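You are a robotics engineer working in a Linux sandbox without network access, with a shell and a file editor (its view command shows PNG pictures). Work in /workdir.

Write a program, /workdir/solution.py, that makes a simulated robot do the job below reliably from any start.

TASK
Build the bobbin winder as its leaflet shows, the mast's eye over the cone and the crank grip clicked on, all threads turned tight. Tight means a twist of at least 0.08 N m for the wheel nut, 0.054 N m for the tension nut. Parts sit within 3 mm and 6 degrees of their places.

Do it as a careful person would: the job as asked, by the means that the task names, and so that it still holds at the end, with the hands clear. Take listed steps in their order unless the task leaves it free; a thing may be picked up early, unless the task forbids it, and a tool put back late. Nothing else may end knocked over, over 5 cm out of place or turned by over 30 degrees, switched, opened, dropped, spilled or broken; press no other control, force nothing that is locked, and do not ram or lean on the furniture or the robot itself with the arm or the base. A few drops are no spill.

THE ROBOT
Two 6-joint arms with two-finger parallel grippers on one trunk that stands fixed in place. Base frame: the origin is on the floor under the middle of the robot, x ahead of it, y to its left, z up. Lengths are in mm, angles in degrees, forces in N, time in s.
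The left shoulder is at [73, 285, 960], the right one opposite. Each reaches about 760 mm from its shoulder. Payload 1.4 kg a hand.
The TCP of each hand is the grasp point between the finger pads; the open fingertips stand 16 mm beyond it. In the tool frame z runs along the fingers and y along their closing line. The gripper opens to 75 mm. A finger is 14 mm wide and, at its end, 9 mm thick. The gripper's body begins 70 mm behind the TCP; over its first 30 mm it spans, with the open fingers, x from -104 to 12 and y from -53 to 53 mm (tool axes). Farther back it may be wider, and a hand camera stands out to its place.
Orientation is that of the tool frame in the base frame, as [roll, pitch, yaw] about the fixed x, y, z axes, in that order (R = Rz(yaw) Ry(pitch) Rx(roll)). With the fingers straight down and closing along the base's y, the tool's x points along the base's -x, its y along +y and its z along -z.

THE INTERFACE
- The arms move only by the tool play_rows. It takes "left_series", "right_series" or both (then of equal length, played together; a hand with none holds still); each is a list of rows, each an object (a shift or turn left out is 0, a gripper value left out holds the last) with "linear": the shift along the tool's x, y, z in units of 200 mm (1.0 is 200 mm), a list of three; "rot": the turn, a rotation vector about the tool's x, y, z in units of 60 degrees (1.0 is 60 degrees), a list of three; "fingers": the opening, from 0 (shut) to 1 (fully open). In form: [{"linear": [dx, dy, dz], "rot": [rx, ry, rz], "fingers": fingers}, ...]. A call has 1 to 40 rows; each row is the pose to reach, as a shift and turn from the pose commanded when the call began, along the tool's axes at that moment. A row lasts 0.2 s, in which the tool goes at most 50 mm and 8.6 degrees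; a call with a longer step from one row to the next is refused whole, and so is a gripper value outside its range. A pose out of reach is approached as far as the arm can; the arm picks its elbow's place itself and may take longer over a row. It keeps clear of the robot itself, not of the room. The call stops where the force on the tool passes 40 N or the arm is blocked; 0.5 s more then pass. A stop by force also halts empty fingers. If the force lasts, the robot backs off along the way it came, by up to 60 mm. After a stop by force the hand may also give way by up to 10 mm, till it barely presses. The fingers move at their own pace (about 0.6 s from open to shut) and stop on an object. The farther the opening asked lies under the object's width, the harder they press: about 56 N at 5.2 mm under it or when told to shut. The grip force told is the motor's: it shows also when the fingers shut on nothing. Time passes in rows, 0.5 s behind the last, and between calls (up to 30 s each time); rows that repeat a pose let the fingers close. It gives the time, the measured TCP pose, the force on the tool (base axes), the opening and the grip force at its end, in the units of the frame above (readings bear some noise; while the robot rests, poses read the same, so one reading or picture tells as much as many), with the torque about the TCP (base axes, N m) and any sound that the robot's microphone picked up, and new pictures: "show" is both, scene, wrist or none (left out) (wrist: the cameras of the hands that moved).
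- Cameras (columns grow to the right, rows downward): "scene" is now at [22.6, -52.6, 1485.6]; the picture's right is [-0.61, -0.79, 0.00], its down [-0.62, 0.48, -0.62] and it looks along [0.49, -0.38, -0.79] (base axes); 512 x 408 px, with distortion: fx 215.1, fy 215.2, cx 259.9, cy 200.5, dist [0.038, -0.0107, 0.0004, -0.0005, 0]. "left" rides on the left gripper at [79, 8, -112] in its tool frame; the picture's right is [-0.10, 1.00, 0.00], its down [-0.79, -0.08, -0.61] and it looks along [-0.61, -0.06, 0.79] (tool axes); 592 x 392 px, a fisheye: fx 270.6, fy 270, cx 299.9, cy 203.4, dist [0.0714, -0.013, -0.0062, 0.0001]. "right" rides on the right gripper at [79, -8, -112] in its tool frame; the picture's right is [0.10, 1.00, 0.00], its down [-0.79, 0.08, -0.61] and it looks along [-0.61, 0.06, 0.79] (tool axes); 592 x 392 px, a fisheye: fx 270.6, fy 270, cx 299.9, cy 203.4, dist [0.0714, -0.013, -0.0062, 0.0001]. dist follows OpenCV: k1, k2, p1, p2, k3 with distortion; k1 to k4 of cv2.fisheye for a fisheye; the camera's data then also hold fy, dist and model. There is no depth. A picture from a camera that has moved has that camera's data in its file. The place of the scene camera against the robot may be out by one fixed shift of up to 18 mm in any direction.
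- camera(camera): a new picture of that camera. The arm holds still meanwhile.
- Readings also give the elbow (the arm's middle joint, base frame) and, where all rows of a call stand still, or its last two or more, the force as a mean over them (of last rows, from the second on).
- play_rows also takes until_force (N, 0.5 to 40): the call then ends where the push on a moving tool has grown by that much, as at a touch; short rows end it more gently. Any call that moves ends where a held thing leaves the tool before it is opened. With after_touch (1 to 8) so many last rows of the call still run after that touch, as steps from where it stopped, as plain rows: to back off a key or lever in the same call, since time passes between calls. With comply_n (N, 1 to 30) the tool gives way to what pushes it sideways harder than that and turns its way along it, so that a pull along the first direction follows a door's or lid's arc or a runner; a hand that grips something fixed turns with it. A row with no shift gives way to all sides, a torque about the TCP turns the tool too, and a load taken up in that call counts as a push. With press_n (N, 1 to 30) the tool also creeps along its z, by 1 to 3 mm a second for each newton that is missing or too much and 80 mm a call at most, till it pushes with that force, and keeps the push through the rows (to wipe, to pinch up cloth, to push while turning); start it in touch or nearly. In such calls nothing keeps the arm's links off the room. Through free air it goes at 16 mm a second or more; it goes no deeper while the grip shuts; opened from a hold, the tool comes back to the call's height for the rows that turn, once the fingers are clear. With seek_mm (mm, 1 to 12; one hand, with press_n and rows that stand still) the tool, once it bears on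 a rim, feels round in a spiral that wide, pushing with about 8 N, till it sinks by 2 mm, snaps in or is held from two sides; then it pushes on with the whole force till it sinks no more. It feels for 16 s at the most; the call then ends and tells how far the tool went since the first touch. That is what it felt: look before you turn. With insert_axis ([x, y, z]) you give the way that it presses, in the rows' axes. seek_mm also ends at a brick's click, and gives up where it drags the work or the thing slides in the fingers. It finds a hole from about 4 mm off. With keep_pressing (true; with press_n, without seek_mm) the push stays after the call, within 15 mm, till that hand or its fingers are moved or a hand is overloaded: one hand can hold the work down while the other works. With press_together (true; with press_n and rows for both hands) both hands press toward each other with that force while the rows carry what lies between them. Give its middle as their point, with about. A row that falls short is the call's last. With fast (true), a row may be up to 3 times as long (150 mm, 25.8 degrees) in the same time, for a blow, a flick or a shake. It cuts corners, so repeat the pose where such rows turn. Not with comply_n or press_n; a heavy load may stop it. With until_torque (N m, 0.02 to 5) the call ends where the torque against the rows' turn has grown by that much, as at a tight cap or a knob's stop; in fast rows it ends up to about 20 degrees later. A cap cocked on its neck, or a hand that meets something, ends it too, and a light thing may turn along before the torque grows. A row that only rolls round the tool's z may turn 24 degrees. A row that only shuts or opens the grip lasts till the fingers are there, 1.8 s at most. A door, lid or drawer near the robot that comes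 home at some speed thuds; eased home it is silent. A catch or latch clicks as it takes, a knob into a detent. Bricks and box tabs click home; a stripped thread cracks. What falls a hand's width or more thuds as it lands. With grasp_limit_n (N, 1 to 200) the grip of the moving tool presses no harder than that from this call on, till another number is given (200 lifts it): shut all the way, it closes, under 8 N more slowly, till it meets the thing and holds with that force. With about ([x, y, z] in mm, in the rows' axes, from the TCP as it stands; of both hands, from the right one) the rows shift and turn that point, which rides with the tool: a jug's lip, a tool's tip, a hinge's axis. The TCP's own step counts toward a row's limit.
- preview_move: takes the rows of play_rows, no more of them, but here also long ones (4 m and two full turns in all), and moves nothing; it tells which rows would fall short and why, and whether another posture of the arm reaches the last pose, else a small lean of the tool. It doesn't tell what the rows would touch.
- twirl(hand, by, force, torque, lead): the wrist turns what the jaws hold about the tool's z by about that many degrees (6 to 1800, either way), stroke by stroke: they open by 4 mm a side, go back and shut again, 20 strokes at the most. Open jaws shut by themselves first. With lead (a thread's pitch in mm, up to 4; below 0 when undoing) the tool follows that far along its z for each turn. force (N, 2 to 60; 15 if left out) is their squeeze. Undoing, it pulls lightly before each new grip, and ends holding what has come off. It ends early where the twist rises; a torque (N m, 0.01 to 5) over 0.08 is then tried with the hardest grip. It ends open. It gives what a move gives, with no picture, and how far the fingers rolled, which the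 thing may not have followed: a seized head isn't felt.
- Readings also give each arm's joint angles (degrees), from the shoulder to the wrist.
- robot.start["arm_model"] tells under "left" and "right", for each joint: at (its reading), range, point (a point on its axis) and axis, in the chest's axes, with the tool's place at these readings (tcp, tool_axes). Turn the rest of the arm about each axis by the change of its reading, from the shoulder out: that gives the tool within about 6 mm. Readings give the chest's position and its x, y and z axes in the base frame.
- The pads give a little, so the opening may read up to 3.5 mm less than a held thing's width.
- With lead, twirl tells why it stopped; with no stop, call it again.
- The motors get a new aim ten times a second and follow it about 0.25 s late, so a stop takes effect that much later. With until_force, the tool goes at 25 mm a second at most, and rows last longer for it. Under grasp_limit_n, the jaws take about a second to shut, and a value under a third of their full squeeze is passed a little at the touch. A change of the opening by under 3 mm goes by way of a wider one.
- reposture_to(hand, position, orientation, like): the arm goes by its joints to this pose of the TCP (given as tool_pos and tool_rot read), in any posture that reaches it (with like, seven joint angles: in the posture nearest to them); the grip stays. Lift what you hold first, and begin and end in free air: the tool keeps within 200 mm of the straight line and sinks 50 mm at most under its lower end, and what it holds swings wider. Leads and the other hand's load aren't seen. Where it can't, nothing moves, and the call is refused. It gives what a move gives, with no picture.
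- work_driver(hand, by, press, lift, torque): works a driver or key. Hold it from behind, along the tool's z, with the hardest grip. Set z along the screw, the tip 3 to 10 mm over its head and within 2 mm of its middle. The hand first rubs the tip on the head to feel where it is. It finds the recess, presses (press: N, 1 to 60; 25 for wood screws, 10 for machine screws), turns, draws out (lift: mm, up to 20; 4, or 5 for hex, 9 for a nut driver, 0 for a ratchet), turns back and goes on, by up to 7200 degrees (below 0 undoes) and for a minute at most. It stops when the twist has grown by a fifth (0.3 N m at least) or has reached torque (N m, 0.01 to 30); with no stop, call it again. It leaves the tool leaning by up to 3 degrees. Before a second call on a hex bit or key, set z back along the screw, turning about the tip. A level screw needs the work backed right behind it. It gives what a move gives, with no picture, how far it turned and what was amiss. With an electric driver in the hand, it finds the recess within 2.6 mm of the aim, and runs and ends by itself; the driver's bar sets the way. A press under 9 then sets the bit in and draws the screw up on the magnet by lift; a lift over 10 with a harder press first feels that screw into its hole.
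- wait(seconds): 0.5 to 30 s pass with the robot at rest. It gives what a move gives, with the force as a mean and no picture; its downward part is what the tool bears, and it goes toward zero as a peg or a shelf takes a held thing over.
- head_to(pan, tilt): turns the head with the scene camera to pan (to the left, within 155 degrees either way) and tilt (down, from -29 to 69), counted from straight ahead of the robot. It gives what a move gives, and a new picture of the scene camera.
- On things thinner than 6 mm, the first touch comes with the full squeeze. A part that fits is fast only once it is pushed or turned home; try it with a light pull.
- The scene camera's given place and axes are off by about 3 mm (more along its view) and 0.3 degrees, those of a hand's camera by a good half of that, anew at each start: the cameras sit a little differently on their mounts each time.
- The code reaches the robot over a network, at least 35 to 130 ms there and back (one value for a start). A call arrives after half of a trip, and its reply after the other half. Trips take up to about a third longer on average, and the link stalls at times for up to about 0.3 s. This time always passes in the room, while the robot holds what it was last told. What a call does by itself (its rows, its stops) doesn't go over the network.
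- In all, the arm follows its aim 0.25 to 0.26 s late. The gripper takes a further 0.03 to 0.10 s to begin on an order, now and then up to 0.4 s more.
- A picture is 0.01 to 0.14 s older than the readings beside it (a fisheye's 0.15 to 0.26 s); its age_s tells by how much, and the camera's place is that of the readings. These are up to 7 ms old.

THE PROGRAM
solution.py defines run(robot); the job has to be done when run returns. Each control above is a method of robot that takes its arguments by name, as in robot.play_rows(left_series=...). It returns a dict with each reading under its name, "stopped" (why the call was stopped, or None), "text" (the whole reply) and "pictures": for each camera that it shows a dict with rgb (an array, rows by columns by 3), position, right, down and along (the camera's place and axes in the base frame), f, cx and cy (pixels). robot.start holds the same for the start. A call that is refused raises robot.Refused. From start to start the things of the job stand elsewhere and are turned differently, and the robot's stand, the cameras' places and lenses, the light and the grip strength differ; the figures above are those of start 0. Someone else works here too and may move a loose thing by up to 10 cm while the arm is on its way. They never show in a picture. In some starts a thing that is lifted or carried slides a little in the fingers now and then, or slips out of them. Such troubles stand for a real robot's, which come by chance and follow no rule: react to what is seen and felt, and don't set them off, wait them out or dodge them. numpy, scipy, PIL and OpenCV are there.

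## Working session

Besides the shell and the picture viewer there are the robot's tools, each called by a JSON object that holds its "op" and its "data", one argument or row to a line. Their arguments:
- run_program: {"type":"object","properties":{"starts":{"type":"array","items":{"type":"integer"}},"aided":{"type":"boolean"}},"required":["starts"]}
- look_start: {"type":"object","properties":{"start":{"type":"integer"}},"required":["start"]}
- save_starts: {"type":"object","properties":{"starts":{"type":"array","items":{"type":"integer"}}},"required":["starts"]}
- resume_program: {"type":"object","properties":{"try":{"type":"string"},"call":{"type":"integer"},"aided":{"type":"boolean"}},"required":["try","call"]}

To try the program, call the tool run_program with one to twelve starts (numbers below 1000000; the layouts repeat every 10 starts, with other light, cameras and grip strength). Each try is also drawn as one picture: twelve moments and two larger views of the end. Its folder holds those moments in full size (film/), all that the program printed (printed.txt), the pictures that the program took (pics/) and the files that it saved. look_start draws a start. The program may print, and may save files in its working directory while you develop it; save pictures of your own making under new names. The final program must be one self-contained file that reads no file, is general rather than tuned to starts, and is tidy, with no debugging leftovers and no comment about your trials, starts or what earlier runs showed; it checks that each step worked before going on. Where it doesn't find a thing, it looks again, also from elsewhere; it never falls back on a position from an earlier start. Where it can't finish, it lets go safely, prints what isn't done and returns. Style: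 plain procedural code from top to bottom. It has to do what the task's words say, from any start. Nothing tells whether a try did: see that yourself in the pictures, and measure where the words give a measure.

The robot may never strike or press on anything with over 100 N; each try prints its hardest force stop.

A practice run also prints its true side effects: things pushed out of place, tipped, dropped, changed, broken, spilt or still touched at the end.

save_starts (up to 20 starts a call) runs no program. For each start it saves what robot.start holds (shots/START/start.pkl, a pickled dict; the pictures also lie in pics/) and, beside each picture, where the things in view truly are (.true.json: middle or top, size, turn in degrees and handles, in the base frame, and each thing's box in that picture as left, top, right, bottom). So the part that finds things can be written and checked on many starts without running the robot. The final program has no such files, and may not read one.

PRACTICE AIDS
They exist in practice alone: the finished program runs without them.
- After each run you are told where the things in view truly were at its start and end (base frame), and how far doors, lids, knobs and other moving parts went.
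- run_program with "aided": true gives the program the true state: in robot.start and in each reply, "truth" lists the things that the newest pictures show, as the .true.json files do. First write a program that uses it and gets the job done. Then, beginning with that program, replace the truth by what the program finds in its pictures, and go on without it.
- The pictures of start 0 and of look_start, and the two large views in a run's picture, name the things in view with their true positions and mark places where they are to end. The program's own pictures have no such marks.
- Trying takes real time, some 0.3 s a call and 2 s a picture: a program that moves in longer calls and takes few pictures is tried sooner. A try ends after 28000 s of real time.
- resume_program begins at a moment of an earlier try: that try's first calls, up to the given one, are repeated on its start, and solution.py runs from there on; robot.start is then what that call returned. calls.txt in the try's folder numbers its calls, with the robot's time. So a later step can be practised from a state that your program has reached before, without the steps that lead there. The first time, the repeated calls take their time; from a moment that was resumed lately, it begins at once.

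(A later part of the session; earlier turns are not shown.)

```bash
cd /workdir; cat src/c_arm.py
```

```text
# ------------------------------------------------------------------ the arms

# Joints, in degrees: azimuth, shoulder, elbow, wrist pitch, wrist yaw and roll.
JOINT_LOW = np.array([-120, -80, 28, -84, -83, -113.0])
JOINT_HIGH = np.array([120, 110, 160, 84, 83, 113.0])
UPPER_ARM, FOREARM, FOREARM_CRANK, WRIST = 264.0, 252.24, 13.76, 74.0
FLANGE_TO_TCP = shift(-44, 0, -166.3) @ turn("y", 180)
SAG = np.array([0, 0.25, -0.14, 0.3, 1.1, 0])       # degrees per 100 mm of the hand's lever

# An arm's faults: offsets of its six joints, the turn and shift of its camera, the lean of its foot.
USUAL_FAULT = np.array([0, -1.7, 1.5, -1.4, 0, 0, 0, 0, 0, 0, 0, 0, 0, -0.5])
FAULT_SPREAD = np.array([0.9, 1.2, 0.9, 1.5, 1.8, 2.2, 0.25, 0.25, 0.25, 1.6, 1.6, 2.2, 0.8, 1.0])
AS_READ = np.zeros(14)


def other(hand):
    return HANDS[hand == "left"]


def shoulder(hand):
    return np.array([60.0, 300.0 if hand == "left" else -300.0, 960.0])


def root(hand, fault):
    fault = job.arms[hand].fault if fault is None else fault
    return shift(*shoulder(hand)) @ turn("x", fault[..., 12]) @ turn("y", fault[..., 13])


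def links(hand, q, fault=None):
    """The frames of the six joints and, last, of the tool."""
    q = np.moveaxis(np.asarray(q, float), -1, 0)
    frames = [root(hand, fault) @ turn("z", q[0])]
    for offset, axis, angle in (((20, 0, 0), "y", q[1]), ((0, 0, UPPER_ARM), "y", q[2] - 90),
                                ((245, 0, 60), "y", q[3] - 90), ((0, 0, -WRIST), "x", q[4]), ((0, 0, 0), "z", q[5])):
        frames.append(frames[-1] @ shift(*offset) @ turn(axis, angle))
    return frames + [frames[-1] @ FLANGE_TO_TCP]


def tool_at(hand, q, fault=None):
    return links(hand, q, fault)[-1]


def joints_for(hand, T, fault=None):
    """The angles of the links that put the tool at T, or stretch toward it."""
    flange = inv(root(hand, fault)) @ T @ inv(FLANGE_TO_TCP)
    centre = flange[..., :3, 3]
    azimuth = heading(centre)
    M = turn("z", -azimuth) @ flange
    pitch = np.arctan2(M[..., 0, 2], M[..., 2, 2])
    out = np.hypot(centre[..., 0], centre[..., 1]) + WRIST * np.sin(pitch) - 20
    high = centre[..., 2] + WRIST * np.cos(pitch)
    bend = np.arccos(np.clip((out ** 2 + high ** 2 - UPPER_ARM ** 2 - FOREARM ** 2) / (2 * UPPER_ARM * FOREARM), -1, 1))
    upper = np.degrees(np.arctan2(out, high) - np.arctan2(FOREARM * np.sin(bend), UPPER_ARM + FOREARM * np.cos(bend)))
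    elbow = np.degrees(bend) + FOREARM_CRANK
    return np.stack([azimuth, upper, elbow, np.degrees(pitch) - upper - elbow + 180,
                     -np.degrees(np.arcsin(np.clip(M[..., 1, 2], -1, 1))), heading(M[..., 1, 1::-1])], -1)


def jacobian(hand, q, point):
    """How far a point of the tool moves for one degree of each joint (6 x 3)."""
    frames = links(hand, q)
    place = (frames[-1] @ np.r_[point, 1])[..., :3]
    return np.radians(np.stack([np.cross(F[..., :3, axis], place - F[..., :3, 3])
                                for F, axis in zip(frames, (2, 1, 1, 1, 0, 2))], -2))


def levers(hand, q):
    """The lever of the hand's weight about each joint, in units of 100 mm."""
    return -np.degrees(jacobian(hand, q, (-44, 0, -130))[..., 2]) / 100


def bend(hand, q, play=0.0, fault=None):
    """How far the links truly lie from the joint readings."""
    fault = job.arms[hand].fault if fault is None else fault
    return fault[..., :6] + SAG * levers(hand, q) + np.r_[play, 0, 0, 0, 0, 0]


def tool(hand):
    """Where the tool truly is."""
    arm = job.arms[hand]
    return tool_at(hand, arm.q + bend(hand, arm.q, arm.play))


def room_in_joints(hand, q):
    """Degrees from these true joints to the nearest limit; negative where the pose is out of reach. A stretched elbow gains little."""
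    q = q - job.arms[hand].fault[:6]
    return np.minimum((q - JOINT_LOW) * (1, 1, 0.4, 1, 1, 1), JOINT_HIGH - q).min(-1)


def within_reach(q):
    """The nearest joints inside their limits; the shoulder and the wrist make up for an elbow that can't stretch so far."""
    stretch = np.maximum(JOINT_LOW[2] + 0.5 - q[..., 2:3], 0)
    return np.clip(q + stretch * (0, -0.5, 1, -0.5, 0, 0), JOINT_LOW + 0.3, JOINT_HIGH - 0.3)


def pointing(yaw, tilt):
    """The tool's orientation with the fingers down, tilted forward toward the direction yaw."""
    return turn("z", yaw) @ turn("y", 180 - np.asarray(tilt))


# ------------------------------------------------------------------ keeping clear

# Balls that fill the hand: x, y, z and radius in the tool frame; a finger's y counts from its pad.
FINGER_BALLS = np.array([(x, r, z, r) for z, r, xs in (
    (11.5, 4.5, (2.5, -2.5)), (5, 4.5, (2.5, -2.5)), (-1, 4.5, (2.5, -6, -14, -22, -30.5)), (-10, 4.5, (2.5, -8, -19, -30)),
    (-21, 7.5, (0.5, -15, -31, -46.5)), (-43, 11, (-2, -25, -48, -72)), (-58, 13, (-3, -31, -60, -88))) for x in xs])
FINGER_STEPS = [(-34, 3), (-52, -15), (-80, -35), (-97, -48)]      # x and z of the corners that stand out behind a fingertip
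HAND_BALLS = np.array([(x, y, -86, 18) for x in (-89, -61, -33, -4) for y in (-38, -13, 13, 38)]
                      + [(-44, 0, -122, 48), (-44, 0, -166, 45), (25, 0, -130, 12), (55, 0, -126, 14), (87, 0, -120, 26)])


def part_balls(shape):
    balls = []
    for s in shape:
        z = np.linspace(s.z[0], s.z[-1], int((s.z[-1] - s.z[0]) / 8) + 2)
        r = np.interp(z, s.z, s.r) + s.half.max()
        for height, radius in zip(z, r):
            angles = np.radians(np.arange(0, 360, 30 if radius > 15 else 90 if radius > 6 else 360))
            ball = min(radius, 6)
            rim = (radius - ball) * np.column_stack([np.cos(angles), np.sin(angles), 0 * angles]) + height * UP
            balls.append(np.column_stack([apply(s.T, rim), np.full(len(rim), ball)]))
    return np.vstack(balls)


def hand_balls(width, load=None):
    """The balls of a hand at this opening, with a load (shape, pose in the hand) if given."""
    finger = FINGER_BALLS + [0, width / 2, 0, 0]
    balls = [finger, finger * [1, -1, 1, 1], HAND_BALLS]
    return np.vstack(balls + ([part_balls(placed(*load))] if load else []))


def arm_balls(hand, q, in_hand):
    """Middles (pose, ball, 3) and radii of the balls that fill an arm at these true joints."""
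    frames = links(hand, q)
    elbow, wrist = frames[2][..., None, :3, 3], frames[3][..., None, :3, 3]
    forearm = elbow + np.linspace(0, 1, 6)[:, None] * (wrist - elbow)
    motor = apply(frames[3], [(50, 0, -WRIST)])
    return (np.concatenate([apply(frames[-1], in_hand[:, :3]), forearm, motor], -2),
            np.r_[in_hand[:, 3], np.full(6, 55), 48])


def load_of(hand):
    part = job.arms[hand].holds
    return (part.shape, part.in_hand) if part else None


def slabs_of(solids):
    """Rounded slabs (inverse pose, half sides, corner radius, half height, padding) that fill these padded solids."""
    return [(inv(s.T @ shift(0, 0, (s.z[i] + s.z[i + 1]) / 2)), s.half, max(s.r[i:i + 2]), (s.z[i + 1] - s.z[i]) / 2, pad)
            for s, pad in solids for i in range(len(s.z) - 1) if s.z[i + 1] - s.z[i] > 0.5]


def obstacles(hand=None, skip=(), room=True, parked=False):
    """The slabs of the room, the things that aren't held or skipped and, given a hand, the other arm."""
    solids = job.room + job.unknown if room else []
    for thing in job.things:
        if thing.T is not None and not any(thing is t for t in list(skip) + [arm.holds for arm in job.arms.values()]):
            solids += [(s, 0.0) for s in placed(thing.shape, thing.T)]
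    slabs = slabs_of(solids)
    if hand:
        hand = other(hand)
        middles, radii = arm_balls(hand, joints_for(hand, parking(hand) if parked else tool(hand)), hand_balls(75))
        slabs += [(shift(*-m), np.zeros(2), 0, 0, r + (12 if r > 15 else 3)) for m, r in zip(middles, radii)]
    return slabs


def clearance(middles, radii, slabs, enough=40.0):
    """For each pose and each slab, the least gap between the pose's balls and that slab, up to enough."""
    flat, count = middles.reshape(-1, 3), len(radii)
    gaps, radii = np.full((len(slabs), len(flat) // count), enough), np.resize(radii, len(flat))
    low, high = (flat - radii[:, None]).min(0) - enough, (flat + radii[:, None]).max(0) + enough
    for least, (back, half, corner, tall, pad) in zip(gaps, slabs):
        centre = -back[:3, 3] @ back[:3, :3]
        extent = abs(back[:3, :3].T) @ np.r_[half + corner, tall] + pad
        if np.any(centre - extent > high) or np.any(centre + extent < low):
            continue
        near = np.flatnonzero(abs(flat[:, 2] - centre[2]) < extent[2] + radii + enough)
        local = abs(apply(back, flat[near]))
        side = local[:, :2] - half
        out = np.hypot(*np.maximum(side, 0).T) + np.minimum(np.maximum(*side.T), 0) - corner
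        over = local[:, 2] - tall
        gap = np.hypot(np.maximum(out, 0), np.maximum(over, 0)) + np.minimum(np.maximum(out, over), 0)
        np.minimum.at(least, near // count, gap - pad - radii[near])
    return gaps.T.reshape(middles.shape[:-2] + (len(slabs),))


def gaps_at(hand, tools, width, slabs, load=None):
    """The arm's gaps to the slabs at each of these tool poses; -99 where it can't reach."""
    q = joints_for(hand, tools)
    reached = room_in_joints(hand, q) > 0
    gaps = np.full(reached.shape + (len(slabs),), -99.0)
    if reached.any():
        gaps[reached] = clearance(*arm_balls(hand, q[reached], hand_balls(width, load)), slabs)
    return gaps


def find_path(hand, goal, width):
    """True joints from here to goal, through as few free points as it takes, or None."""
    start, slabs = joints_for(hand, tool(hand)), obstacles(hand)
    balls = hand_balls(max(width, job.arms[hand].width), load_of(hand))
    ends, radii = arm_balls(hand, np.array([start, goal]), balls)
    end_gaps = clearance(ends, radii, slabs)

    def free(a, b, margin):
        middles, _ = arm_balls(hand, np.linspace(a, b, int(abs(b - a).max() / 1.5) + 2), balls)
        away = norm(middles[:, None, 0] - ends[:, 0], axis=-1)[..., None]
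        return np.all(clearance(middles, radii, slabs) > np.minimum((end_gaps + margin / 180 * away).min(1) - 2, margin))

    if free(start, goal, 22):
        return [start, goal]
    for count, margin, raised in ((1, 22, False), (2, 22, True), (2, 22, False), (2, 12, True), (2, 12, False), (3, 8, False)):
        share = np.sort(job.rng.uniform(0, 1, (150, count, 1)), 1)
        scatter = job.rng.uniform(0.3, 1.6, (150, 1, 1)) * job.rng.normal([0, -12, 3, 0, 0, 0], [7, 10, 12, 14, 7, 12], (150, count, 6))
        ways = start + share * (goal - start) + scatter
        if raised:
            ways = joints_for(hand, pose(place=job.rng.normal([-15, 0, 90], [35, 35, 40], (150, 2, 3))) @ tool_at(hand, [start, goal]))
        ways = np.clip(ways, JOINT_LOW + 5, JOINT_HIGH - 5)
        ways = ways[clearance(*arm_balls(hand, ways, balls), slabs).min((1, 2)) > margin]
        paths = sorted(([start, *way, goal] for way in ways), key=lambda p: norm(np.diff(p, axis=0), axis=1).sum())
        for path in paths[:40]:
            if all(free(a, b, margin) for a, b in zip(path, path[1:])):
                return path
    return None


# ------------------------------------------------------------------ moving

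FRICTION = np.array([0.23, 0.36, 0.28, 0.22, 0.22, 0.2])       # degrees by which a link trails its aim
DROOP = np.array([0, 0, -0.1, 0, 0, 0])
STIFFNESS = np.array([1.4, 1.4, 1.4, 0.175, 0.175, 0.175])      # N m per degree
BACKLASH = 0.11


class Trouble(Exception):
    """A step did not go as planned."""


def reading(reply, hand):
    return pose(Rotation.from_euler("xyz", reply[hand + "_tool_rot"], degrees=True).as_matrix(), reply[hand + "_tool_pos"])


def note_aim(hand, T):
    """Notes that the robot's commanded pose has become T."""
    arm = job.arms[hand]
    arm.aim, arm.goal, arm.led, arm.way = T, tool(hand), arm.q, np.zeros(6)


def note_readings(reply):
    for hand, arm in job.arms.items():
        q = joints_for(hand, reading(reply, hand), AS_READ)
        if arm.q is not None:
            arm.play = np.clip(arm.play - (q - arm.q)[0], -BACKLASH, BACKLASH)
        arm.q, arm.width = q, reply[hand + "_grip_width"]
        if arm.aim is None or reply.get("stopped"):
            note_aim(hand, reading(reply, hand))
    job.heard += [line for line in reply["text"].splitlines() if line.startswith("heard")]
    job.reply = reply
    return reply


def call(control, **arguments):
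    try:
        return note_readings(getattr(job.robot, control)(**arguments))
    except job.robot.Refused as refusal:
        raise Trouble(f"{control} was refused: {refusal}") from refusal


def take_over(hand):
    """Commands the pose that the arm has reached. Rows count from the commanded pose, and a stop leaves that only roughly known."""
    reply = job.reply
    try:
        call("reposture_to", hand=hand, position=reply[hand + "_tool_pos"], orientation=reply[hand + "_tool_rot"],
             like=reply[hand + "_joint angles"])
    except Trouble:
        return
    note_aim(hand, reading(reply, hand))


def play(hand, aims, width=None, **options):
    """Plays one row for each set of joint aims; steps that are too long for a row are split."""
    arm, poses = job.arms[hand], []
    for T in tool_at(hand, within_reach(np.array(aims)), AS_READ):
        last = poses[-1] if poses else arm.aim
        step = step_of(inv(last) @ T)
        count = int(max(norm(step[:3]) / 8, norm(step[3:]) / 46)) + 1
        poses += [last @ motion(step * (i + 1) / count) for i in range(count)]
    for first in range(0, len(poses), 40):
        steps = step_of(inv(arm.aim) @ np.array(poses[first:first + 40]))
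        rows = [{"linear": (s[3:] / 200).tolist(), "rot": (s[:3] / 60).tolist()} for s in steps]
        if width is not None:
            for row in rows:
                row["fingers"] = float(np.clip(width / 75, 0, 1))
        arm.aim = poses[first:first + 40][-1]
        reply = call("play_rows", **{hand + "_series": rows}, **options)
        if "out of reach" in reply["text"] and not reply["stopped"]:
            note_aim(hand, reading(reply, hand))
            take_over(hand)
            reply = {**reply, "stopped": "a pose was out of reach"}
        if reply["stopped"]:
            break
    return reply


def yielding(hand, q, point, forces):
    """The degrees by which the joints give way to a force on a point of the tool."""
    return np.sum(np.degrees(jacobian(hand, q, point)) * forces[..., None, :], -1) / 1000 / STIFFNESS


def force_through(hand, true, width=None, **options):
    """Aims at these joints in turn, ahead of their friction, whatever the tool meets; it presses about 0.5 N per mm."""
    arm, aims = job.arms[hand], []
    carried = yielding(hand, true, arm.holds.in_hand[:3, 3], WEIGHTS.get(arm.holds.kind, 0.05) * UP) if arm.holds else 0 * true
    for q, extra in zip(true - bend(hand, true - bend(hand, true)), carried):
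        arm.way, arm.led = np.clip(arm.way + (q - arm.led) / 0.06, -1, 1), q
        aims.append(q + extra + DROOP + FRICTION * arm.way)
    arm.goal = tool_at(hand, true[-1])
    return play(hand, [*aims, aims[-1]], width, **options)


def follow(hand, true, width=None):
    """Leads the links through these angles in free air."""
    arm = job.arms[hand]
    reply = force_through(hand, true, width)
    if reply["stopped"]:
        raise Trouble(f"the {hand} arm was stopped: {reply['stopped']}")
    if norm((tool(hand) - arm.goal)[:3, 3]) > 22:
        take_over(hand)
        raise Trouble(f"something holds the {hand} arm back")


def line(hand, start, end, step):
    """Joints along the straight way between two tool poses, about step mm apart."""
    turning, moving = step_of(inv(start) @ end)[:3], end[:3, 3] - start[:3, 3]
    count = int(max(norm(moving) / step, norm(turning) / (0.25 * step + 1))) + 1
    share = np.arange(1, count + 1)[:, None] / count
    true = joints_for(hand, pose(place=share * moving) @ start @ motion(share * np.r_[turning, 0, 0, 0]))
    if not np.all(room_in_joints(hand, true) > -2.5):
        raise Trouble(f"the {hand} arm can't reach that far")
    return true


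def slide(hand, T, step=12.0, width=None):
    follow(hand, line(hand, tool(hand), T, step), width)


def way_down(hand, T, rise):
    """Joints that come straight down to T from rise mm above it, after each has taken up its friction."""
    true = joints_for(hand, shift(0, 0, np.linspace(rise, 0, int(rise / 1.5) + 2)) @ T)
    swerve = np.maximum(0.4 - abs(true[2] - true[0]), 0) * np.sign(true[-1] - true[0] + 0.01)
    true[:2] -= [swerve, swerve / 2]
    return np.vstack([line(hand, tool(hand), shift(0, 0, rise - 1) @ T, 8), true[:1], true])


def arrive(hand, T, within=1.3):
    aim = T
    for _ in range(3):
        follow(hand, way_down(hand, aim, 6))
        miss = (T - tool(hand))[:3, 3]
        if norm(miss) < within:
            return
        aim = shift(*np.clip(0.8 * miss, -1.5, 1.5)) @ aim


def press(hand, T, step=2.5):
    return force_through(hand, line(hand, job.arms[hand].goal, T, step))


def loaded(hand, tools, point, forces):
    """Joints to aim at, so that a point of the tool pushes with these forces when the tool is at these poses."""
    q = joints_for(hand, tools)
    return q + yielding(hand, q, point, forces)


def push_down(hand, point, newtons):
    return force_through(hand, loaded(hand, tool(hand), point, -newtons * np.minimum(np.linspace(0.15, 1.3, 9), 1)[:, None] * UP))


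def land(hand, T, point, newtons):
    """Comes down on the pose T, in which this point of the tool should touch something, and presses straight down."""
    near = way_down(hand, shift(0, 0, 1.5) @ T, 4)
    force_through(hand, np.vstack([near, near[[-1, -1]], loaded(hand, T, point, -newtons * np.array([0.3, 0.6, 1, 1, 1])[:, None] * UP)]))


def relax(hand):
    """Stops pressing."""
    arm = job.arms[hand]
    arm.goal, arm.led, arm.way = tool(hand), arm.q, np.zeros(6)
    play(hand, [arm.q + DROOP] * 2)


def travel(hand, T, width=None):
    """Takes the tool to T on a free way."""
    if not is_parked(other(hand)) and not np.allclose(T, parking(hand)):
        travel(other(hand), parking(other(hand)))
    take_over(hand)
    goal = joints_for(hand, T)
    path = find_path(hand, goal, width or 0) if room_in_joints(hand, goal) > -1.5 else None
    if path is None:
        raise Trouble(f"no free way for the {hand} arm")
    rows = []
    for a, b in zip(path, path[1:]):
        tools = tool_at(hand, np.linspace(a, b, 9))
        steps = step_of(inv(tools[:-1]) @ tools[1:])
        count = int(max(norm(steps[:, :3], axis=1).sum() / 5.5, norm(steps[:, 3:], axis=1).sum() / 26)) + 2
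        share = np.arange(1, count + 1) / count
        rows.append(a + (share - 0.09 * np.sin(2 * np.pi * share))[:, None] * (b - a))
    follow(hand, np.vstack(rows), width)


def grip(hand, width, force=200.0):
    """Sets the opening; the arm holds still."""
    rows = [{"fingers": float(np.clip(width / 75, 0, 1))}] * 2
    return call("play_rows", **{hand + "_series": rows}, grasp_limit_n=float(force))


def has_hold(hand):
    return job.arms[hand].width > 0.7


def parking(hand):
    return shift(*shoulder(hand) + [170, 0, 50]) @ pointing(0, 12)


def is_parked(hand):
    return norm(tool(hand)[:3, 3] - parking(hand)[:3, 3]) < 25


def park(hand):
    if not is_parked(hand):
        travel(hand, parking(hand))
```

```bash
cd /workdir; cat src/g_plan.py
```

```text
# ------------------------------------------------------------------ choosing a grasp

# For each kind: its width where it is held, and how far over its foot the fingers' lowest corner may be.
GRIPS = {"washer": (22, [-2]), "wheel": (26, [13]), "wheel nut": (22, [2]), "crank grip": (17, [17]),
         "spindle": (18, [12]), "tyre": (27, [2]), "bobbin": (20, [1]), "disc": (26, [-2]), "spring": (11, [4]),
         "tension nut": (18, [2]), "rod": (6, [35, 50, 65]), "seat": (20, [10]), "cone": (29, [45, 62]),
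         "mast": (4, [48, 70, 95, 120])}
MAST_ARM_HOLDS = [SHAPES["mast"][2].T @ shift(0, 0, along) for along in (10, 25, 40, 62)]
TILTS, SPINS = np.r_[-150:-20:10, -20:60:5, 60:151:10], np.arange(0, 360, 10.0)
PAD = 9.0           # from the TCP to the middle of the fingertips
MARGIN = 14.0       # by which the fingers open wider than a part
LIFT = 40.0
HOPELESS = 200.0    # a cost at which a move isn't tried


def grasps_of(part, T):
    """Tool poses in the frame of a part at T, by hold and tilt, and by spin."""
    holds = [shift(0, 0, low) for low in GRIPS[part.kind][1]] + (MAST_ARM_HOLDS if part.kind == "mast" else [])
    holds = np.array([hold @ turn("z", heading((T @ hold)[2])) for hold in holds])
    height = 7 * (abs(np.cos(np.radians(TILTS))) + abs(np.sin(np.radians(TILTS))))
    tilted = shift(0, 0, height) @ pointing(0, TILTS) @ shift(0, 0, -PAD)
    return (holds[:, None, None] @ turn("z", SPINS) @ tilted[:, None]).reshape(-1, len(SPINS), 4, 4)


def floor_under(points, below, part):
    """The height of the table, or of the highest flat top lower than below, under each point."""
    floor = np.full(points.shape[:-1], TABLE)
    for thing in job.things:
        for s in placed(thing.shape[:1], thing.T) if thing is not part and upright(thing) else ():
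            if s.r[0] + s.half.min() > 20:
                top = s.T[2, 3] + s.z[1]
                over = norm(np.maximum(abs(apply(inv(s.T), points)[..., :2]) - s.half, 0), axis=-1) < s.r[0] + 2
                floor = np.where(over & (top < below), np.maximum(floor, top), floor)
    return floor


def over_floor(tools, part):
    """How far the tools must be raised to clear what the part lies on, and how far the fingertips then reach under their middle."""
    half = GRIPS[part.kind][0] / 2
    tips = apply(tools, [(x, side * (half + y), 16) for y in (1, 6) for side in (1, -1) for x in (7, -7)]
                 + [(x, side * (half + 10), z) for side in (1, -1) for x, z in FINGER_STEPS])
    middle = apply(tools, [(0, 0, PAD)])[..., 2]
    floor = floor_under(tips, middle + 2, part)
    lift = np.maximum((floor - tips[..., 2]).max(-1), 0)
    higher = np.maximum(tips[..., :2, 2].min(-1), tips[..., 2:4, 2].min(-1))
    return lift, np.maximum(middle[..., 0], floor.max(-1) + 3) - lift - higher


def tools_for(part, T, grasps):
    return shift(0, 0, over_floor(T @ grasps, part)[0]) @ T @ grasps


def backed_off(tools):
    return shift(0, 0, 12) @ tools @ shift(0, 0, -40)


def crowding(middles, radii, slabs):
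    """The cost of coming near the slabs; the first axis counts the poses along one way."""
    return 30 * np.sum(np.exp(-np.maximum(clearance(middles, radii, slabs, 15.0).min(0), -12) / 3) - np.exp(-5), -1)


def rate_tools(hand, tools, part, rise, slabs, own=()):
    """The cost of coming to each tool pose with open fingers, and of going up from it by rise."""
    ways = np.array([shift(0, 0, 4) @ tools, tools @ shift(0, 0, -18), backed_off(tools)]
                    + [shift(0, 0, up) @ tools for up in np.linspace(0, rise, int(rise / 30) + 2)[1:]])
    q = joints_for(hand, ways)
    room, cost = room_in_joints(hand, q).min(0), np.full(tools.shape[:-2], np.inf)
    fine = (room > 0) & (tools[..., 2, 2] < 0.1)
    for some in np.array_split(np.flatnonzero(fine), fine.sum() // 400 + 1) if fine.any() else ():
        joints, count = q.reshape(len(ways), -1, 6)[:, some], 2 * len(FINGER_BALLS)
        middles, radii = arm_balls(hand, joints, hand_balls(GRIPS[part.kind][0] + MARGIN))
        cost.flat[some] = (crowding(middles[..., :count, :], radii[:count], slabs[1:]) + crowding(middles[:3], radii, own)
                           + crowding(middles[..., count:, :], radii[count:] + 3, slabs)
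                           + np.maximum(8 - room.flat[some], 0) ** 2 / 3 + np.sum((joints[0, :, 4:] / (45, 75)) ** 2, -1))
    return cost


def rate_sight(hand, tools, spots, part):
    """The cost of what stands between the hand's camera and these spots."""
    eyes = (tools @ mount(hand))[..., :3, 3]
    return 1.5 * np.maximum(8 - sight_gaps(eyes, spots[..., None, :], obstacles(skip=[part], room=False)), 0)


def rate_taking(hand, part, T, skip=()):
    """The grasps with which a part at T can be taken, and their costs."""
    grasps = grasps_of(part, T)
    tools, bite = tools_for(part, T, grasps), over_floor(T @ grasps, part)[1]
    cost, fine = np.full(bite.shape, np.inf), bite > 0.3
    cost[fine] = 40 * np.exp(-bite[fine] / 1.2) + rate_tools(
        hand, tools[fine], part, LIFT, obstacles(hand, [part, *skip], parked=True), slabs_of([(s, 0) for s in placed(part.shape, T)]))
    cost += (norm(apply(grasps, [(0, 0, PAD)])[..., 0, :2], axis=-1) / 20) ** 2
    for missed in part.missed:
        cost += 25 * (norm((tools - missed)[..., :3, :3], axis=(-2, -1)) < 0.6)
    fine = cost < HOPELESS
    if fine.any():
        cost[fine] += rate_sight(hand, tools[fine], apply(tools[fine], [(0, 0, PAD)])[:, 0], part)
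    if len(part.shape) == 1:
        fine &= cost == cost.min(1, keepdims=True)
    order = np.argsort(cost[fine])[:200]
    return grasps[fine][order], cost[fine][order]


def rate_aiming(hand, part, grasps):
    """The cost of guiding a part's foot in these grasps: the camera must show it, steeply, but past the cone's own top."""
    eye = grasps @ mount(hand)
    slant = np.degrees(np.arccos(unit(eye[..., :3, 3])[..., 2]))
    sideways, down, _ = np.moveaxis(unit(inv(eye)[..., :3, 3]), -1, 0)
    return ((slant / 55) ** 8 + (part.kind == "cone") * 2 * np.maximum(25 - slant, 0) + (norm(grasps[..., :3, 3], axis=-1) / 50) ** 2
            + 200 * np.maximum(np.maximum(down - 0.15, -0.55 - down), np.maximum(abs(sideways) - 0.4, 0)))


def rate_putting(hand, part, grasps, goal):
    """The cost of bringing the part to each of the goal's poses (columns) in each grasp (rows)."""
    tools = goal.poses @ grasps[:, None]
    cost = rate_tools(hand, tools, part, goal.rise, obstacles(hand, [part], parked=True)) + goal.costs
    fine = cost < HOPELESS
    if goal.step and fine.any():
        up = shift(0, 0, goal.step.mouth - goal.step.rest + 4)
        cost[fine] += rate_sight(hand, up @ tools[fine], (up @ goal.poses[0])[:3, 3], part)
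        cost += rate_aiming(hand, part, grasps)[:, None]
    return cost


def with_stroke(cost):
    """Adds to the cost of each spin that of turning on clockwise from it."""
    ahead = np.maximum.accumulate([np.roll(cost, k, -1) for k in range(1, 17)])
    return cost + 0.6 * np.minimum(ahead - np.minimum(cost, HOPELESS), 60).clip(0).mean(0)


def rate_carrying(part, T, goal):
    """For each of the goal's poses, the best plan to bring the part there from T."""
    plans = [Record(cost=np.inf, to=to) for to in goal.poses]
    for hand in HANDS:
        grasps, taking = rate_taking(hand, part, T)
        if len(grasps):
            putting = rate_putting(hand, part, grasps, goal)
            costs = taking[:, None] + (with_stroke(putting) if goal.step and goal.step.twist else putting)
            for plan, column in zip(plans, costs.T):
                if column.min() < plan.cost:
                    vars(plan).update(cost=column.min(), hand=hand, grasp=grasps[np.argmin(column)])
    return sorted(plans, key=lambda plan: plan.cost)


def goal_of(step, part):
    """The poses in which a step may leave its part, with their costs and the height to come down from."""
    yaws, costs = SPINS, 0.0
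    if step.kind == "wheel":
        yaws = np.arange(100.0, 261, 20)
        costs = (abs(wrap(heading(job.base.T[:3, 0]) + yaws - heading(-job.base.T[:3, 3]))) / 60) ** 2
    if step.kind == "mast":
        yaws = np.array([yaw for yaw in (0, 90, 180, 270) if yaw not in part.wrong_yaws[-1:]])
        costs = 30.0 * (yaws != 0)
    place = apply(first(step.host).T, (*step.at, step.rest))
    return Record(poses=pose(job.base.T[:3, :3], place) @ turn("z", yaws), costs=costs, rise=step.top - step.rest + 15, step=step)


def free_places(part, count):
    """A goal of some poses in which the part can rest on the table, away from everything else."""
    rests = np.eye(4)[None]
    if part.kind == "wheel":
        rests = turn("z", np.arange(0, 360, 45))
    if part.kind == "mast":
        rests = (turn("z", np.arange(0, 360, 20))[:, None] @ shift(-90, 0, 5.6) @ turn("y", 91)
                 @ turn("z", np.array([94, -94, 120, -120]) - heading(MAST_EYE))).reshape(-1, 4, 4)
    x, y = np.meshgrid(np.arange(-400, -20, 20.0), np.arange(60 - job.wall, -10, 20.0))
    poses = (job.bench @ shift(x.ravel(), y.ravel(), 0)[:, None] @ rests).reshape(-1, 4, 4)
    poses[:, 2, 3] += TABLE - job.bench[2, 3]
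    poses = np.random.default_rng(len(job.sightings)).permutation(poses)[:4000]
    balls = part_balls(part.shape)
    middles = apply(poses, balls[:, :3])
    gaps = clearance(middles, balls[:, 3], obstacles(skip=[part])[1:], 70.0).min(-1)
    reach = np.min([norm(middles.mean(1) - shoulder(hand), axis=-1) for hand in HANDS], 0)
    costs = 40 * np.exp(-gaps / 14) + 100 * (~on_bench(middles, 25).all(1) | (middles[..., 0].min(1) < 270) | (gaps < 12))
    chosen = np.argsort(np.round((costs + ((reach - 460) / 60) ** 2) / 5), kind="stable")[:count]
    return Record(poses=poses[chosen], costs=costs[chosen], rise=LIFT, step=None)


def plan_detour(part, goal):
    """The best plan to lay the part down elsewhere, with the cost of taking it on from there to the goal."""
    plans = [plan for plan in rate_carrying(part, part.T, free_places(part, 60 if part.kind == "mast" else 12))[:14] if plan.cost < HOPELESS]
    for plan in plans:
        plan.onward = min(rate_carrying(part, plan.to, goal)[0].cost, HOPELESS) if goal else 0.0
    return min(plans, key=lambda plan: plan.cost + plan.onward, default=None)


def hindrance(part):
    """The loose thing that lies on the part or on the base, or badly hinders taking the part, or None."""
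    def cost_without(skip):
        return min(np.min(rate_taking(hand, part, part.T, skip)[1], initial=HOPELESS) for hand in HANDS)

    balls, cost = part_balls(placed(part.shape, part.T)), cost_without([])
    over_base = np.vstack([part_balls(placed([bar((-110, y, 10), (120, y, 10), 6)], job.base.T)) for y in (-48, -24, 0, 24, 48)])
    balls = np.vstack([balls, over_base])
    for thing in sorted(job.things, key=lambda t: t.kind != "mast"):
        if thing is not part and thing.kind in GRIPS and thing.T is not None and thing.seat is None:
            slabs = slabs_of([(s, 0) for s in placed(thing.shape, thing.T)])
            on_top = clearance(balls[:, :3] + np.arange(4, 60, 5)[:, None, None] * UP, balls[:, 3], slabs).min() < 1
            near = norm(middle_of(thing) - middle_of(part)) < 220
            if on_top and not upright(thing) or near and cost > 30 and cost_without([thing]) < cost - 25:
                return thing
    return None
```

```bash
cd /workdir; sed -n 1,350p src/h_handle.py
```

```text
# ------------------------------------------------------------------ making sure of a thing

HOLDERS = {"washer": "board", "disc": "board", "rod": "block"}


def recalibrate():
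    calibrate()
    for thing in job.things:
        if thing.seat is not None:
            thing.T = job.base.T @ thing.seat


def find_base_again():
    """Looks for the base round its last place. If it has moved, the earlier sightings keep the old site."""
    views = []
    for distance, search in ((260, 20), (380, 110), (380, 110)):
        views.append(look_at(job.base.T[:3, 3] + PLATE * UP, distance, before=views))
        found = sight_base(views[-1], search, keep=False)
        if found.good:
            moved = step_of(inv(job.base.T) @ found.T)
            if norm(moved[2:5] * (2, 1, 1)) > 6:
                old = Record(T=job.base.T)
                for sighting in job.sightings:
                    sighting.site = old if sighting.site is job.base else sighting.site
                job.base.T = old.T @ motion(moved * (0, 0, 1, 1, 1, 0))
            remember(found, job.base)
            return recalibrate()
    raise Trouble("the base was not found")


def check_holder(views, holder):
    """Looks whether the board or the block has been moved."""
    stood = holder.T
    if stood is not None:
        suppose(holder, stood, 4)
        if judge(views, holder, 8).rating > 0.62:
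            return
    holder.T = None
    holder.T = holder.T if find(views, holder) else stood


def find_again(thing):
    """Looks for a thing that isn't where it was: round that place first, then all over the bench."""
    last, thing.T, thing.seat = thing.T, None, None
    holder = next((t for t in job.things if t.kind == HOLDERS.get(thing.kind)), None)
    views = [] if last is None else [look_at(np.r_[last[:2, 3], TABLE], 260)]
    for more in (list, scan_bench):
        views += more()
        if views and holder:
            check_holder(views, holder)
        if views and find(views, thing):
            return
    raise Trouble(f"the {thing.kind} was not found")


def inspect_mast(mast, hands):
    """Settles the lying mast's pose with three pictures by one hand; tells whether it is still there."""
    last, views = mast.T, [look_at(middle_of(mast), 230, hands, skip=[mast])]
    for _ in range(2):
        views.append(look_at(middle_of(mast), 230, [views[0].hand], views, [mast]))
    guesses = polish_mast(views, mast, last) + [g for g in guesses_about(views, mast) if norm((g.T - last)[:3, 3]) < 60]
    best = max(guesses, key=lambda guess: guess.rating, default=Record(rating=0, T=last, doubt=mast.doubt))
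    mast.T, mast.doubt = best.T, best.doubt
    return best.rating > 0.72


def inspect(thing, hands=HANDS):
    """Makes sure of a loose thing's pose with a close look from above, and from another side if need be."""
    views = []
    if thing.T is not None and thing.kind == "mast":
        if inspect_mast(thing, hands):
            return
    elif thing.T is not None:
        suppose(thing, thing.T, 4, 2 if thing.kind == "rod" else 0.3)
        for _ in range(2):
            views.append(look_at(middle_of(thing), 190, hands, views, [thing]))
            if thing.kind == "wheel" and sight(views[-1], thing, 10).good:
                turn_to_crank(views, thing)
            if sight(views[-1], thing, 10).good:
                return
    find_again(thing)


def anchor(view, keep=True, usual=np.eye(4)):
    """Corrects a picture's camera pose by the base in it, or else by the usual offset.

    Gives the base's offset as the arm reads it, and whether the base is missing where it should show.
    """
    found = sight_base(view, keep=keep)
    offset = found.T @ inv(job.base.T) if found.score > 0.5 and found.count > 25 else usual
    view.T = inv(offset) @ view.T
    return offset, found.score <= 0.5 and found.count > 90


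def set_seat(thing, T):
    thing.T, thing.seat = T, inv(job.base.T) @ T


def sight_crank(view, within):
    """Corrects how the wheel on its axle is turned; tells whether the crank pin showed."""
    wheel = first("wheel")
    wheel.T = job.base.T @ shift(*AXLE, STEPS[1].rest) @ turn("z", heading(wheel.seat[:3, 0]))
    if not turn_to_crank([view], wheel, within):
        wheel.T = job.base.T @ wheel.seat
        return False
    set_seat(wheel, wheel.T)
    return True


def inspect_crank():
    views, wheel = [], first("wheel")
    for _ in range(3):
        views.append(look_at(middle_of(wheel) + 10 * UP, 190, HANDS, views, [wheel]))
        anchor(views[-1])
        if sight_crank(views[-1], 180):
            return
    raise Trouble("the crank pin was not found")


def fit_seated(views, part, T):
    """Fits a part that should sit at T in all these pictures; gives its mean score and pose."""
    cover, play = others(part, T[:3, 3]), {"rod": 6.5, "mast": 3.0}.get(part.kind)
    doubt = {"cone": (1, 1, 1.5, 3, 3, 1), "mast": (0.7, 0.7, 4, 0.6, 0.6, 1)}.get(part.kind, (1, 1, 1.5, 0.6, 0.6, 1))
    T = leaning(views, part.shape, T, play, cover) if play else T
    fits = [fit(view, part.shape, T, doubt, 0, cover) for view in views]
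    return Record(score=np.mean([found.score * (found.count > 15) for found in fits]),
                  T=T @ motion(np.mean([step_of(inv(T) @ found.T) for found in fits], 0)))


def rod_pose():
    return job.base.T @ shift(*HOLE, STEPS[11].rest)


def sight_rod(view):
    """Corrects how the rod leans in its wide hole, if the picture clearly shows another lean."""
    rod = first("rod")
    found, known = fit_seated([view], rod, rod_pose()), fit(view, rod.shape, rod.T, np.full(6, 0.3), 0, others(rod, rod.T[:3, 3]))
    if found.score > max(0.45, known.score + 0.1) and known.count > 40:
        set_seat(rod, found.T)


def held_doubt(part, hand):
    """How a part may lie otherwise in the fingers, and the likeliest shift. A small part's distance hardly shows, and is kept."""
    ray = unit(part.grasped[:3, 3] - mount(hand)[:3, 3])
    likely, unlikely = 1.5 * np.cross(ray, (0, 1, 0)), 0.25 * ray
    if part.kind == "mast":
        likely, unlikely = 2 * part.axis, 0.5 * np.cross(part.axis, (0, 1, 0))
    if part.kind == "cone":
        likely, unlikely = 4 * part.axis, 2 * np.cross(part.axis, (0, 1, 0))
    moves = np.array([(0, 0, 0, *likely), (0, 0, 0, *unlikely), (0, 0, 0, 0, 1, 0), (0.5, 0, 0, 0, 0, 0), (0, 1, 0, 0, 0, 0), (0, 0, 0.5, 0, 0, 0)])
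    steps = step_of(inv(part.grasped) @ shift(0, 0, PAD) @ motion(moves) @ shift(0, 0, -PAD) @ part.grasped)
    spin = np.diag([0, 0, 2.0 * (part.kind in ("mast", "wheel")), 0, 0, 0]) ** 2
    return steps.T @ steps + spin + 1e-4 * np.eye(6), likely


def sight_held(view, part, touching=False):
    """Corrects the pose of a part in the hand, which may have slid or, if it is long, swung there on the way."""
    if not has_hold(view.hand):
        raise Trouble(f"the {part.kind} has left the hand")
    T, (doubt, likely) = view.T @ inv(mount(view.hand)), held_doubt(part, view.hand)
    cover, pads = others(part, T[:3, 3]), T @ shift(0, 0, PAD)
    shares = np.array([0, 1, -1, 2, -2] if part.kind in ("mast", "cone") else [0, 1, -1])
    fits = [fit(view, part.shape, T @ shift(*share * likely) @ part.grasped, doubt, 0, cover) for share in shares]
    found = fits[np.argmax([f.score for f in fits] - 0.04 * abs(shares))]
    if found.score < 0.75 * part.clearness and not touching:
        swings = (0, -7, 7, -15, 15, -25, 25) if part.kind in ("mast", "cone", "rod", "wheel") else (0,)
        slips = [(down, angle) for down in (0, 3, 6, 10) for angle in swings if down or angle]
        fits = [fit(view, part.shape, shift(0, 0, -down) @ pads @ turn("y", angle) @ inv(pads) @ T @ part.grasped, 2 * doubt, 0, cover)
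                for down, angle in slips]
        again = fits[np.argmax([f.score for f in fits] - abs(np.array(slips)) @ (0.004, 0.004))]
        if again.score > max(found.score + 0.2, 0.5):
            part.slid += norm(((inv(T) @ again.T) - part.grasped)[:3, 3])
            found, part.grasped = again, inv(T) @ again.T
    part.in_hand = inv(T) @ found.T
    return found


# ------------------------------------------------------------------ taking and laying down

def note_hold(part, before, grasp):
    """Notes a part's pose in the hand once the pads have closed: in their middle, and square to them."""
    pad = apply(grasp, (0, 0, PAD))
    axis = before[:3, :3] @ (UP if norm(pad[:2]) < 5 else np.r_[MAST_EYE, 0])
    part.axis, part.clearness, part.slid = unit(axis * (1, 0, 1)), 0.5, 0.0
    square = shift(0, 0, PAD) @ aligned(axis, part.axis) @ shift(0, 0, -PAD)
    part.in_hand = part.grasped = square @ shift(0, -apply(before, pad)[1], 0) @ before


def approach(hand, part, grasp):
    """Brings the open fingers round the part by sight. A second look counts half, since the fingers then hide some of it."""
    height, touch = middle_of(part)[2], over_floor(part.T @ grasp, part)[0] > 1
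    travel(hand, backed_off(tools_for(part, part.T, grasp)), GRIPS[part.kind][0] + MARGIN)
    for search, share in ((8, 1.0), (0, 0.5)):
        seen, part.T = part.T, shift(0, 0, height - middle_of(part)[2]) @ part.T
        found = fit_thing(look(hand), part, search)
        good = found.good or found.score > 0.55
        part.T = seen @ motion(good * share * step_of(inv(seen) @ found.T))
        if search and not good and part.seat is None:
            raise Trouble(f"the {part.kind} isn't where it was")
        target = shift(0, 0, 4 * touch) @ tools_for(part, part.T, grasp)
        if norm((tool(hand) - target)[:3, 3] * (1, 1, 1 - 0.6 * touch)) > 1.6:
            arrive(hand, target)
    if touch:
        land(hand, tools_for(part, part.T, grasp), PAD * UP, 2)
        relax(hand)


def pick(hand, part, grasp, lift=True):
    """Takes a part in this grasp, and lifts it. A grasp that fails is shunned from then on."""
    arm, width = job.arms[hand], GRIPS[part.kind][0]
    part.missed.append(part.T @ grasp)
    approach(hand, part, grasp)
    before = inv(tool(hand)) @ part.T
    grip(hand, 0)
    if not (has_hold(hand) and 0.6 * width - 2 < arm.width < 1.3 * width + 7):
        part.seat = None
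        raise Trouble(f"the fingers missed the {part.kind}")
    part.missed.pop()
    note_hold(part, before, grasp)
    arm.holds = part
    if lift:
        part.seat = None
        slide(hand, shift(0, 0, LIFT) @ tool(hand), 8)
        part.clearness = sight_held(look(hand), part).score


def back_away(hand):
    """Draws the hand a little away from where it is, on the freest of a few ways."""
    T = tool(hand)
    ways = np.array([backed_off(T), T @ shift(0, 0, -30), shift(0, 0, 35) @ T, shift(*25 * unit(shoulder(hand) - T[:3, 3]) + 12 * UP) @ T])
    gaps = gaps_at(hand, ways, job.arms[hand].width, obstacles(hand), load_of(hand)).min(-1)
    slide(hand, ways[np.argmax(np.minimum(gaps, 1))], 10)


def let_go(hand):
    """Opens the hand where it is and draws it away."""
    arm = job.arms[hand]
    relax(hand)
    if arm.holds:
        arm.holds.T = where(arm.holds)
    grip(hand, arm.width + MARGIN)
    arm.holds = None
    back_away(hand)


def lay_down(hand, part, T):
    """Lays the held part on the table in the pose T."""
    travel(hand, shift(0, 0, 25) @ T @ inv(part.in_hand))
    sight_held(look(hand), part)
    slide(hand, shift(0, 0, 6) @ T @ inv(part.in_hand), 6)
    land(hand, T @ inv(part.in_hand), PAD * UP, 2)
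    let_go(hand)
    suppose(part, T, 3)


def put_away(hand):
    """Lays the held part on a free place."""
    part = job.arms[hand].holds
    places = free_places(part, 60)
    costs = rate_putting(hand, part, inv(part.in_hand)[None], places)[0]
    if costs.min() > HOPELESS:
        raise Trouble(f"there is no place for the {part.kind}")
    lay_down(hand, part, places.poses[np.argmin(costs)])


def move_aside(part, plan):
    pick(plan.hand, part, plan.grasp)
    lay_down(plan.hand, part, plan.to)


def fetch(part, step):
    """Takes the part in a grasp that suits its step. What hinders is laid aside, and so is the part if it needs another grasp."""
    for _ in range(5):
        if part.seat is None:
            nearest = rate_carrying(part, part.T, goal_of(step, part))[0] if part.T is not None else None
            inspect(part, [nearest.hand] if nearest and nearest.cost < HOPELESS else HANDS)
        else:
            suppose(part, part.T, 2, 0.5, 1)
        hinders = hindrance(part)
        if hinders:
            inspect(hinders)
            detour = plan_detour(hinders, None)
            if detour:
                move_aside(hinders, detour)
                continue
        goal = goal_of(step, part)
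        plan = rate_carrying(part, part.T, goal)[0]
        detour = plan_detour(part, goal) if plan.cost > 40 and part.seat is None else None
        if detour and detour.cost + detour.onward + 10 < plan.cost:
            move_aside(part, detour)
        elif plan.cost < HOPELESS:
            pick(plan.hand, part, plan.grasp, part.seat is None or part.kind == "mast")
            return plan.hand
        else:
            break
    raise Trouble(f"no hand can bring the {part.kind} to its place")


# ------------------------------------------------------------------ fitting a part on

def plan_work(hand, part, step):
    """Chooses how the held part is turned on its way in, differently at each attempt, and how far a nut is turned in a stroke."""
    goal = goal_of(step, part)
    costs = rate_putting(hand, part, inv(part.in_hand)[None], goal)[0]
    best = np.argmin((with_stroke(costs) if step.twist else costs) + job.rng.uniform(0, 6 * job.attempt, len(costs)))
    if costs[best] > HOPELESS:
        raise Trouble(f"the {part.kind} can't be brought to its place in this grasp")
    stroke = 10.0 * max(np.argmin(np.r_[costs[best - np.arange(1, 17)] < costs[best] + 25, False]), 4) if step.twist else 0.0
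    T = where(part) if part.seat is not None and not step.twist else goal.poses[best]
    return Record(hand=hand, part=part, step=step, yaw=yaw_on_base(T), stroke=stroke, offset=np.eye(4), error=np.zeros(3),
                  mouth=mouth_of(step), seat=step.rest - step.mouth, clear={"crank grip": 20.0, "seat": 34.0}.get(step.kind, 14.0))


def yaw_on_base(T):
    return heading((inv(job.base.T) @ T)[:3, 0])


def mouth_of(step):
    return pose(job.base.T[:3, :3], apply(first(step.host).T, (*step.at, step.mouth)))


def foot_of(work):
    """The place of the held part's foot, from the mouth."""
    return apply(inv(work.mouth) @ where(work.part) @ turn("z", -work.yaw), work.error)


def tool_over(work, place, turned=0.0):
    """The tool's pose with the held part's foot at this place, and turned clockwise by so many degrees."""
    return work.mouth @ pose(place=place) @ turn("z", -turned) @ shift(*-work.error) @ turn("z", work.yaw) @ inv(work.part.in_hand)


def measure(work, touching=False):
    """Corrects the mouth, and the part's pose in the hand, by a new picture; gives the foot's place."""
    view = look(work.hand)
    work.offset, missing = anchor(view, not touching, work.offset)
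    above = foot_of(work)[2] > work.clear - 8
    if missing and above:
        raise Trouble("the base isn't where it was")
    if above and work.part.kind == "crank grip":
        sight_crank(view, 40)
    if above and work.part.kind == "seat":
        sight_rod(view)
    sight_held(view, work.part, touching)
    work.mouth = work.offset @ mouth_of(work.step)
    return foot_of(work)


def bear_down(work, newtons):
```

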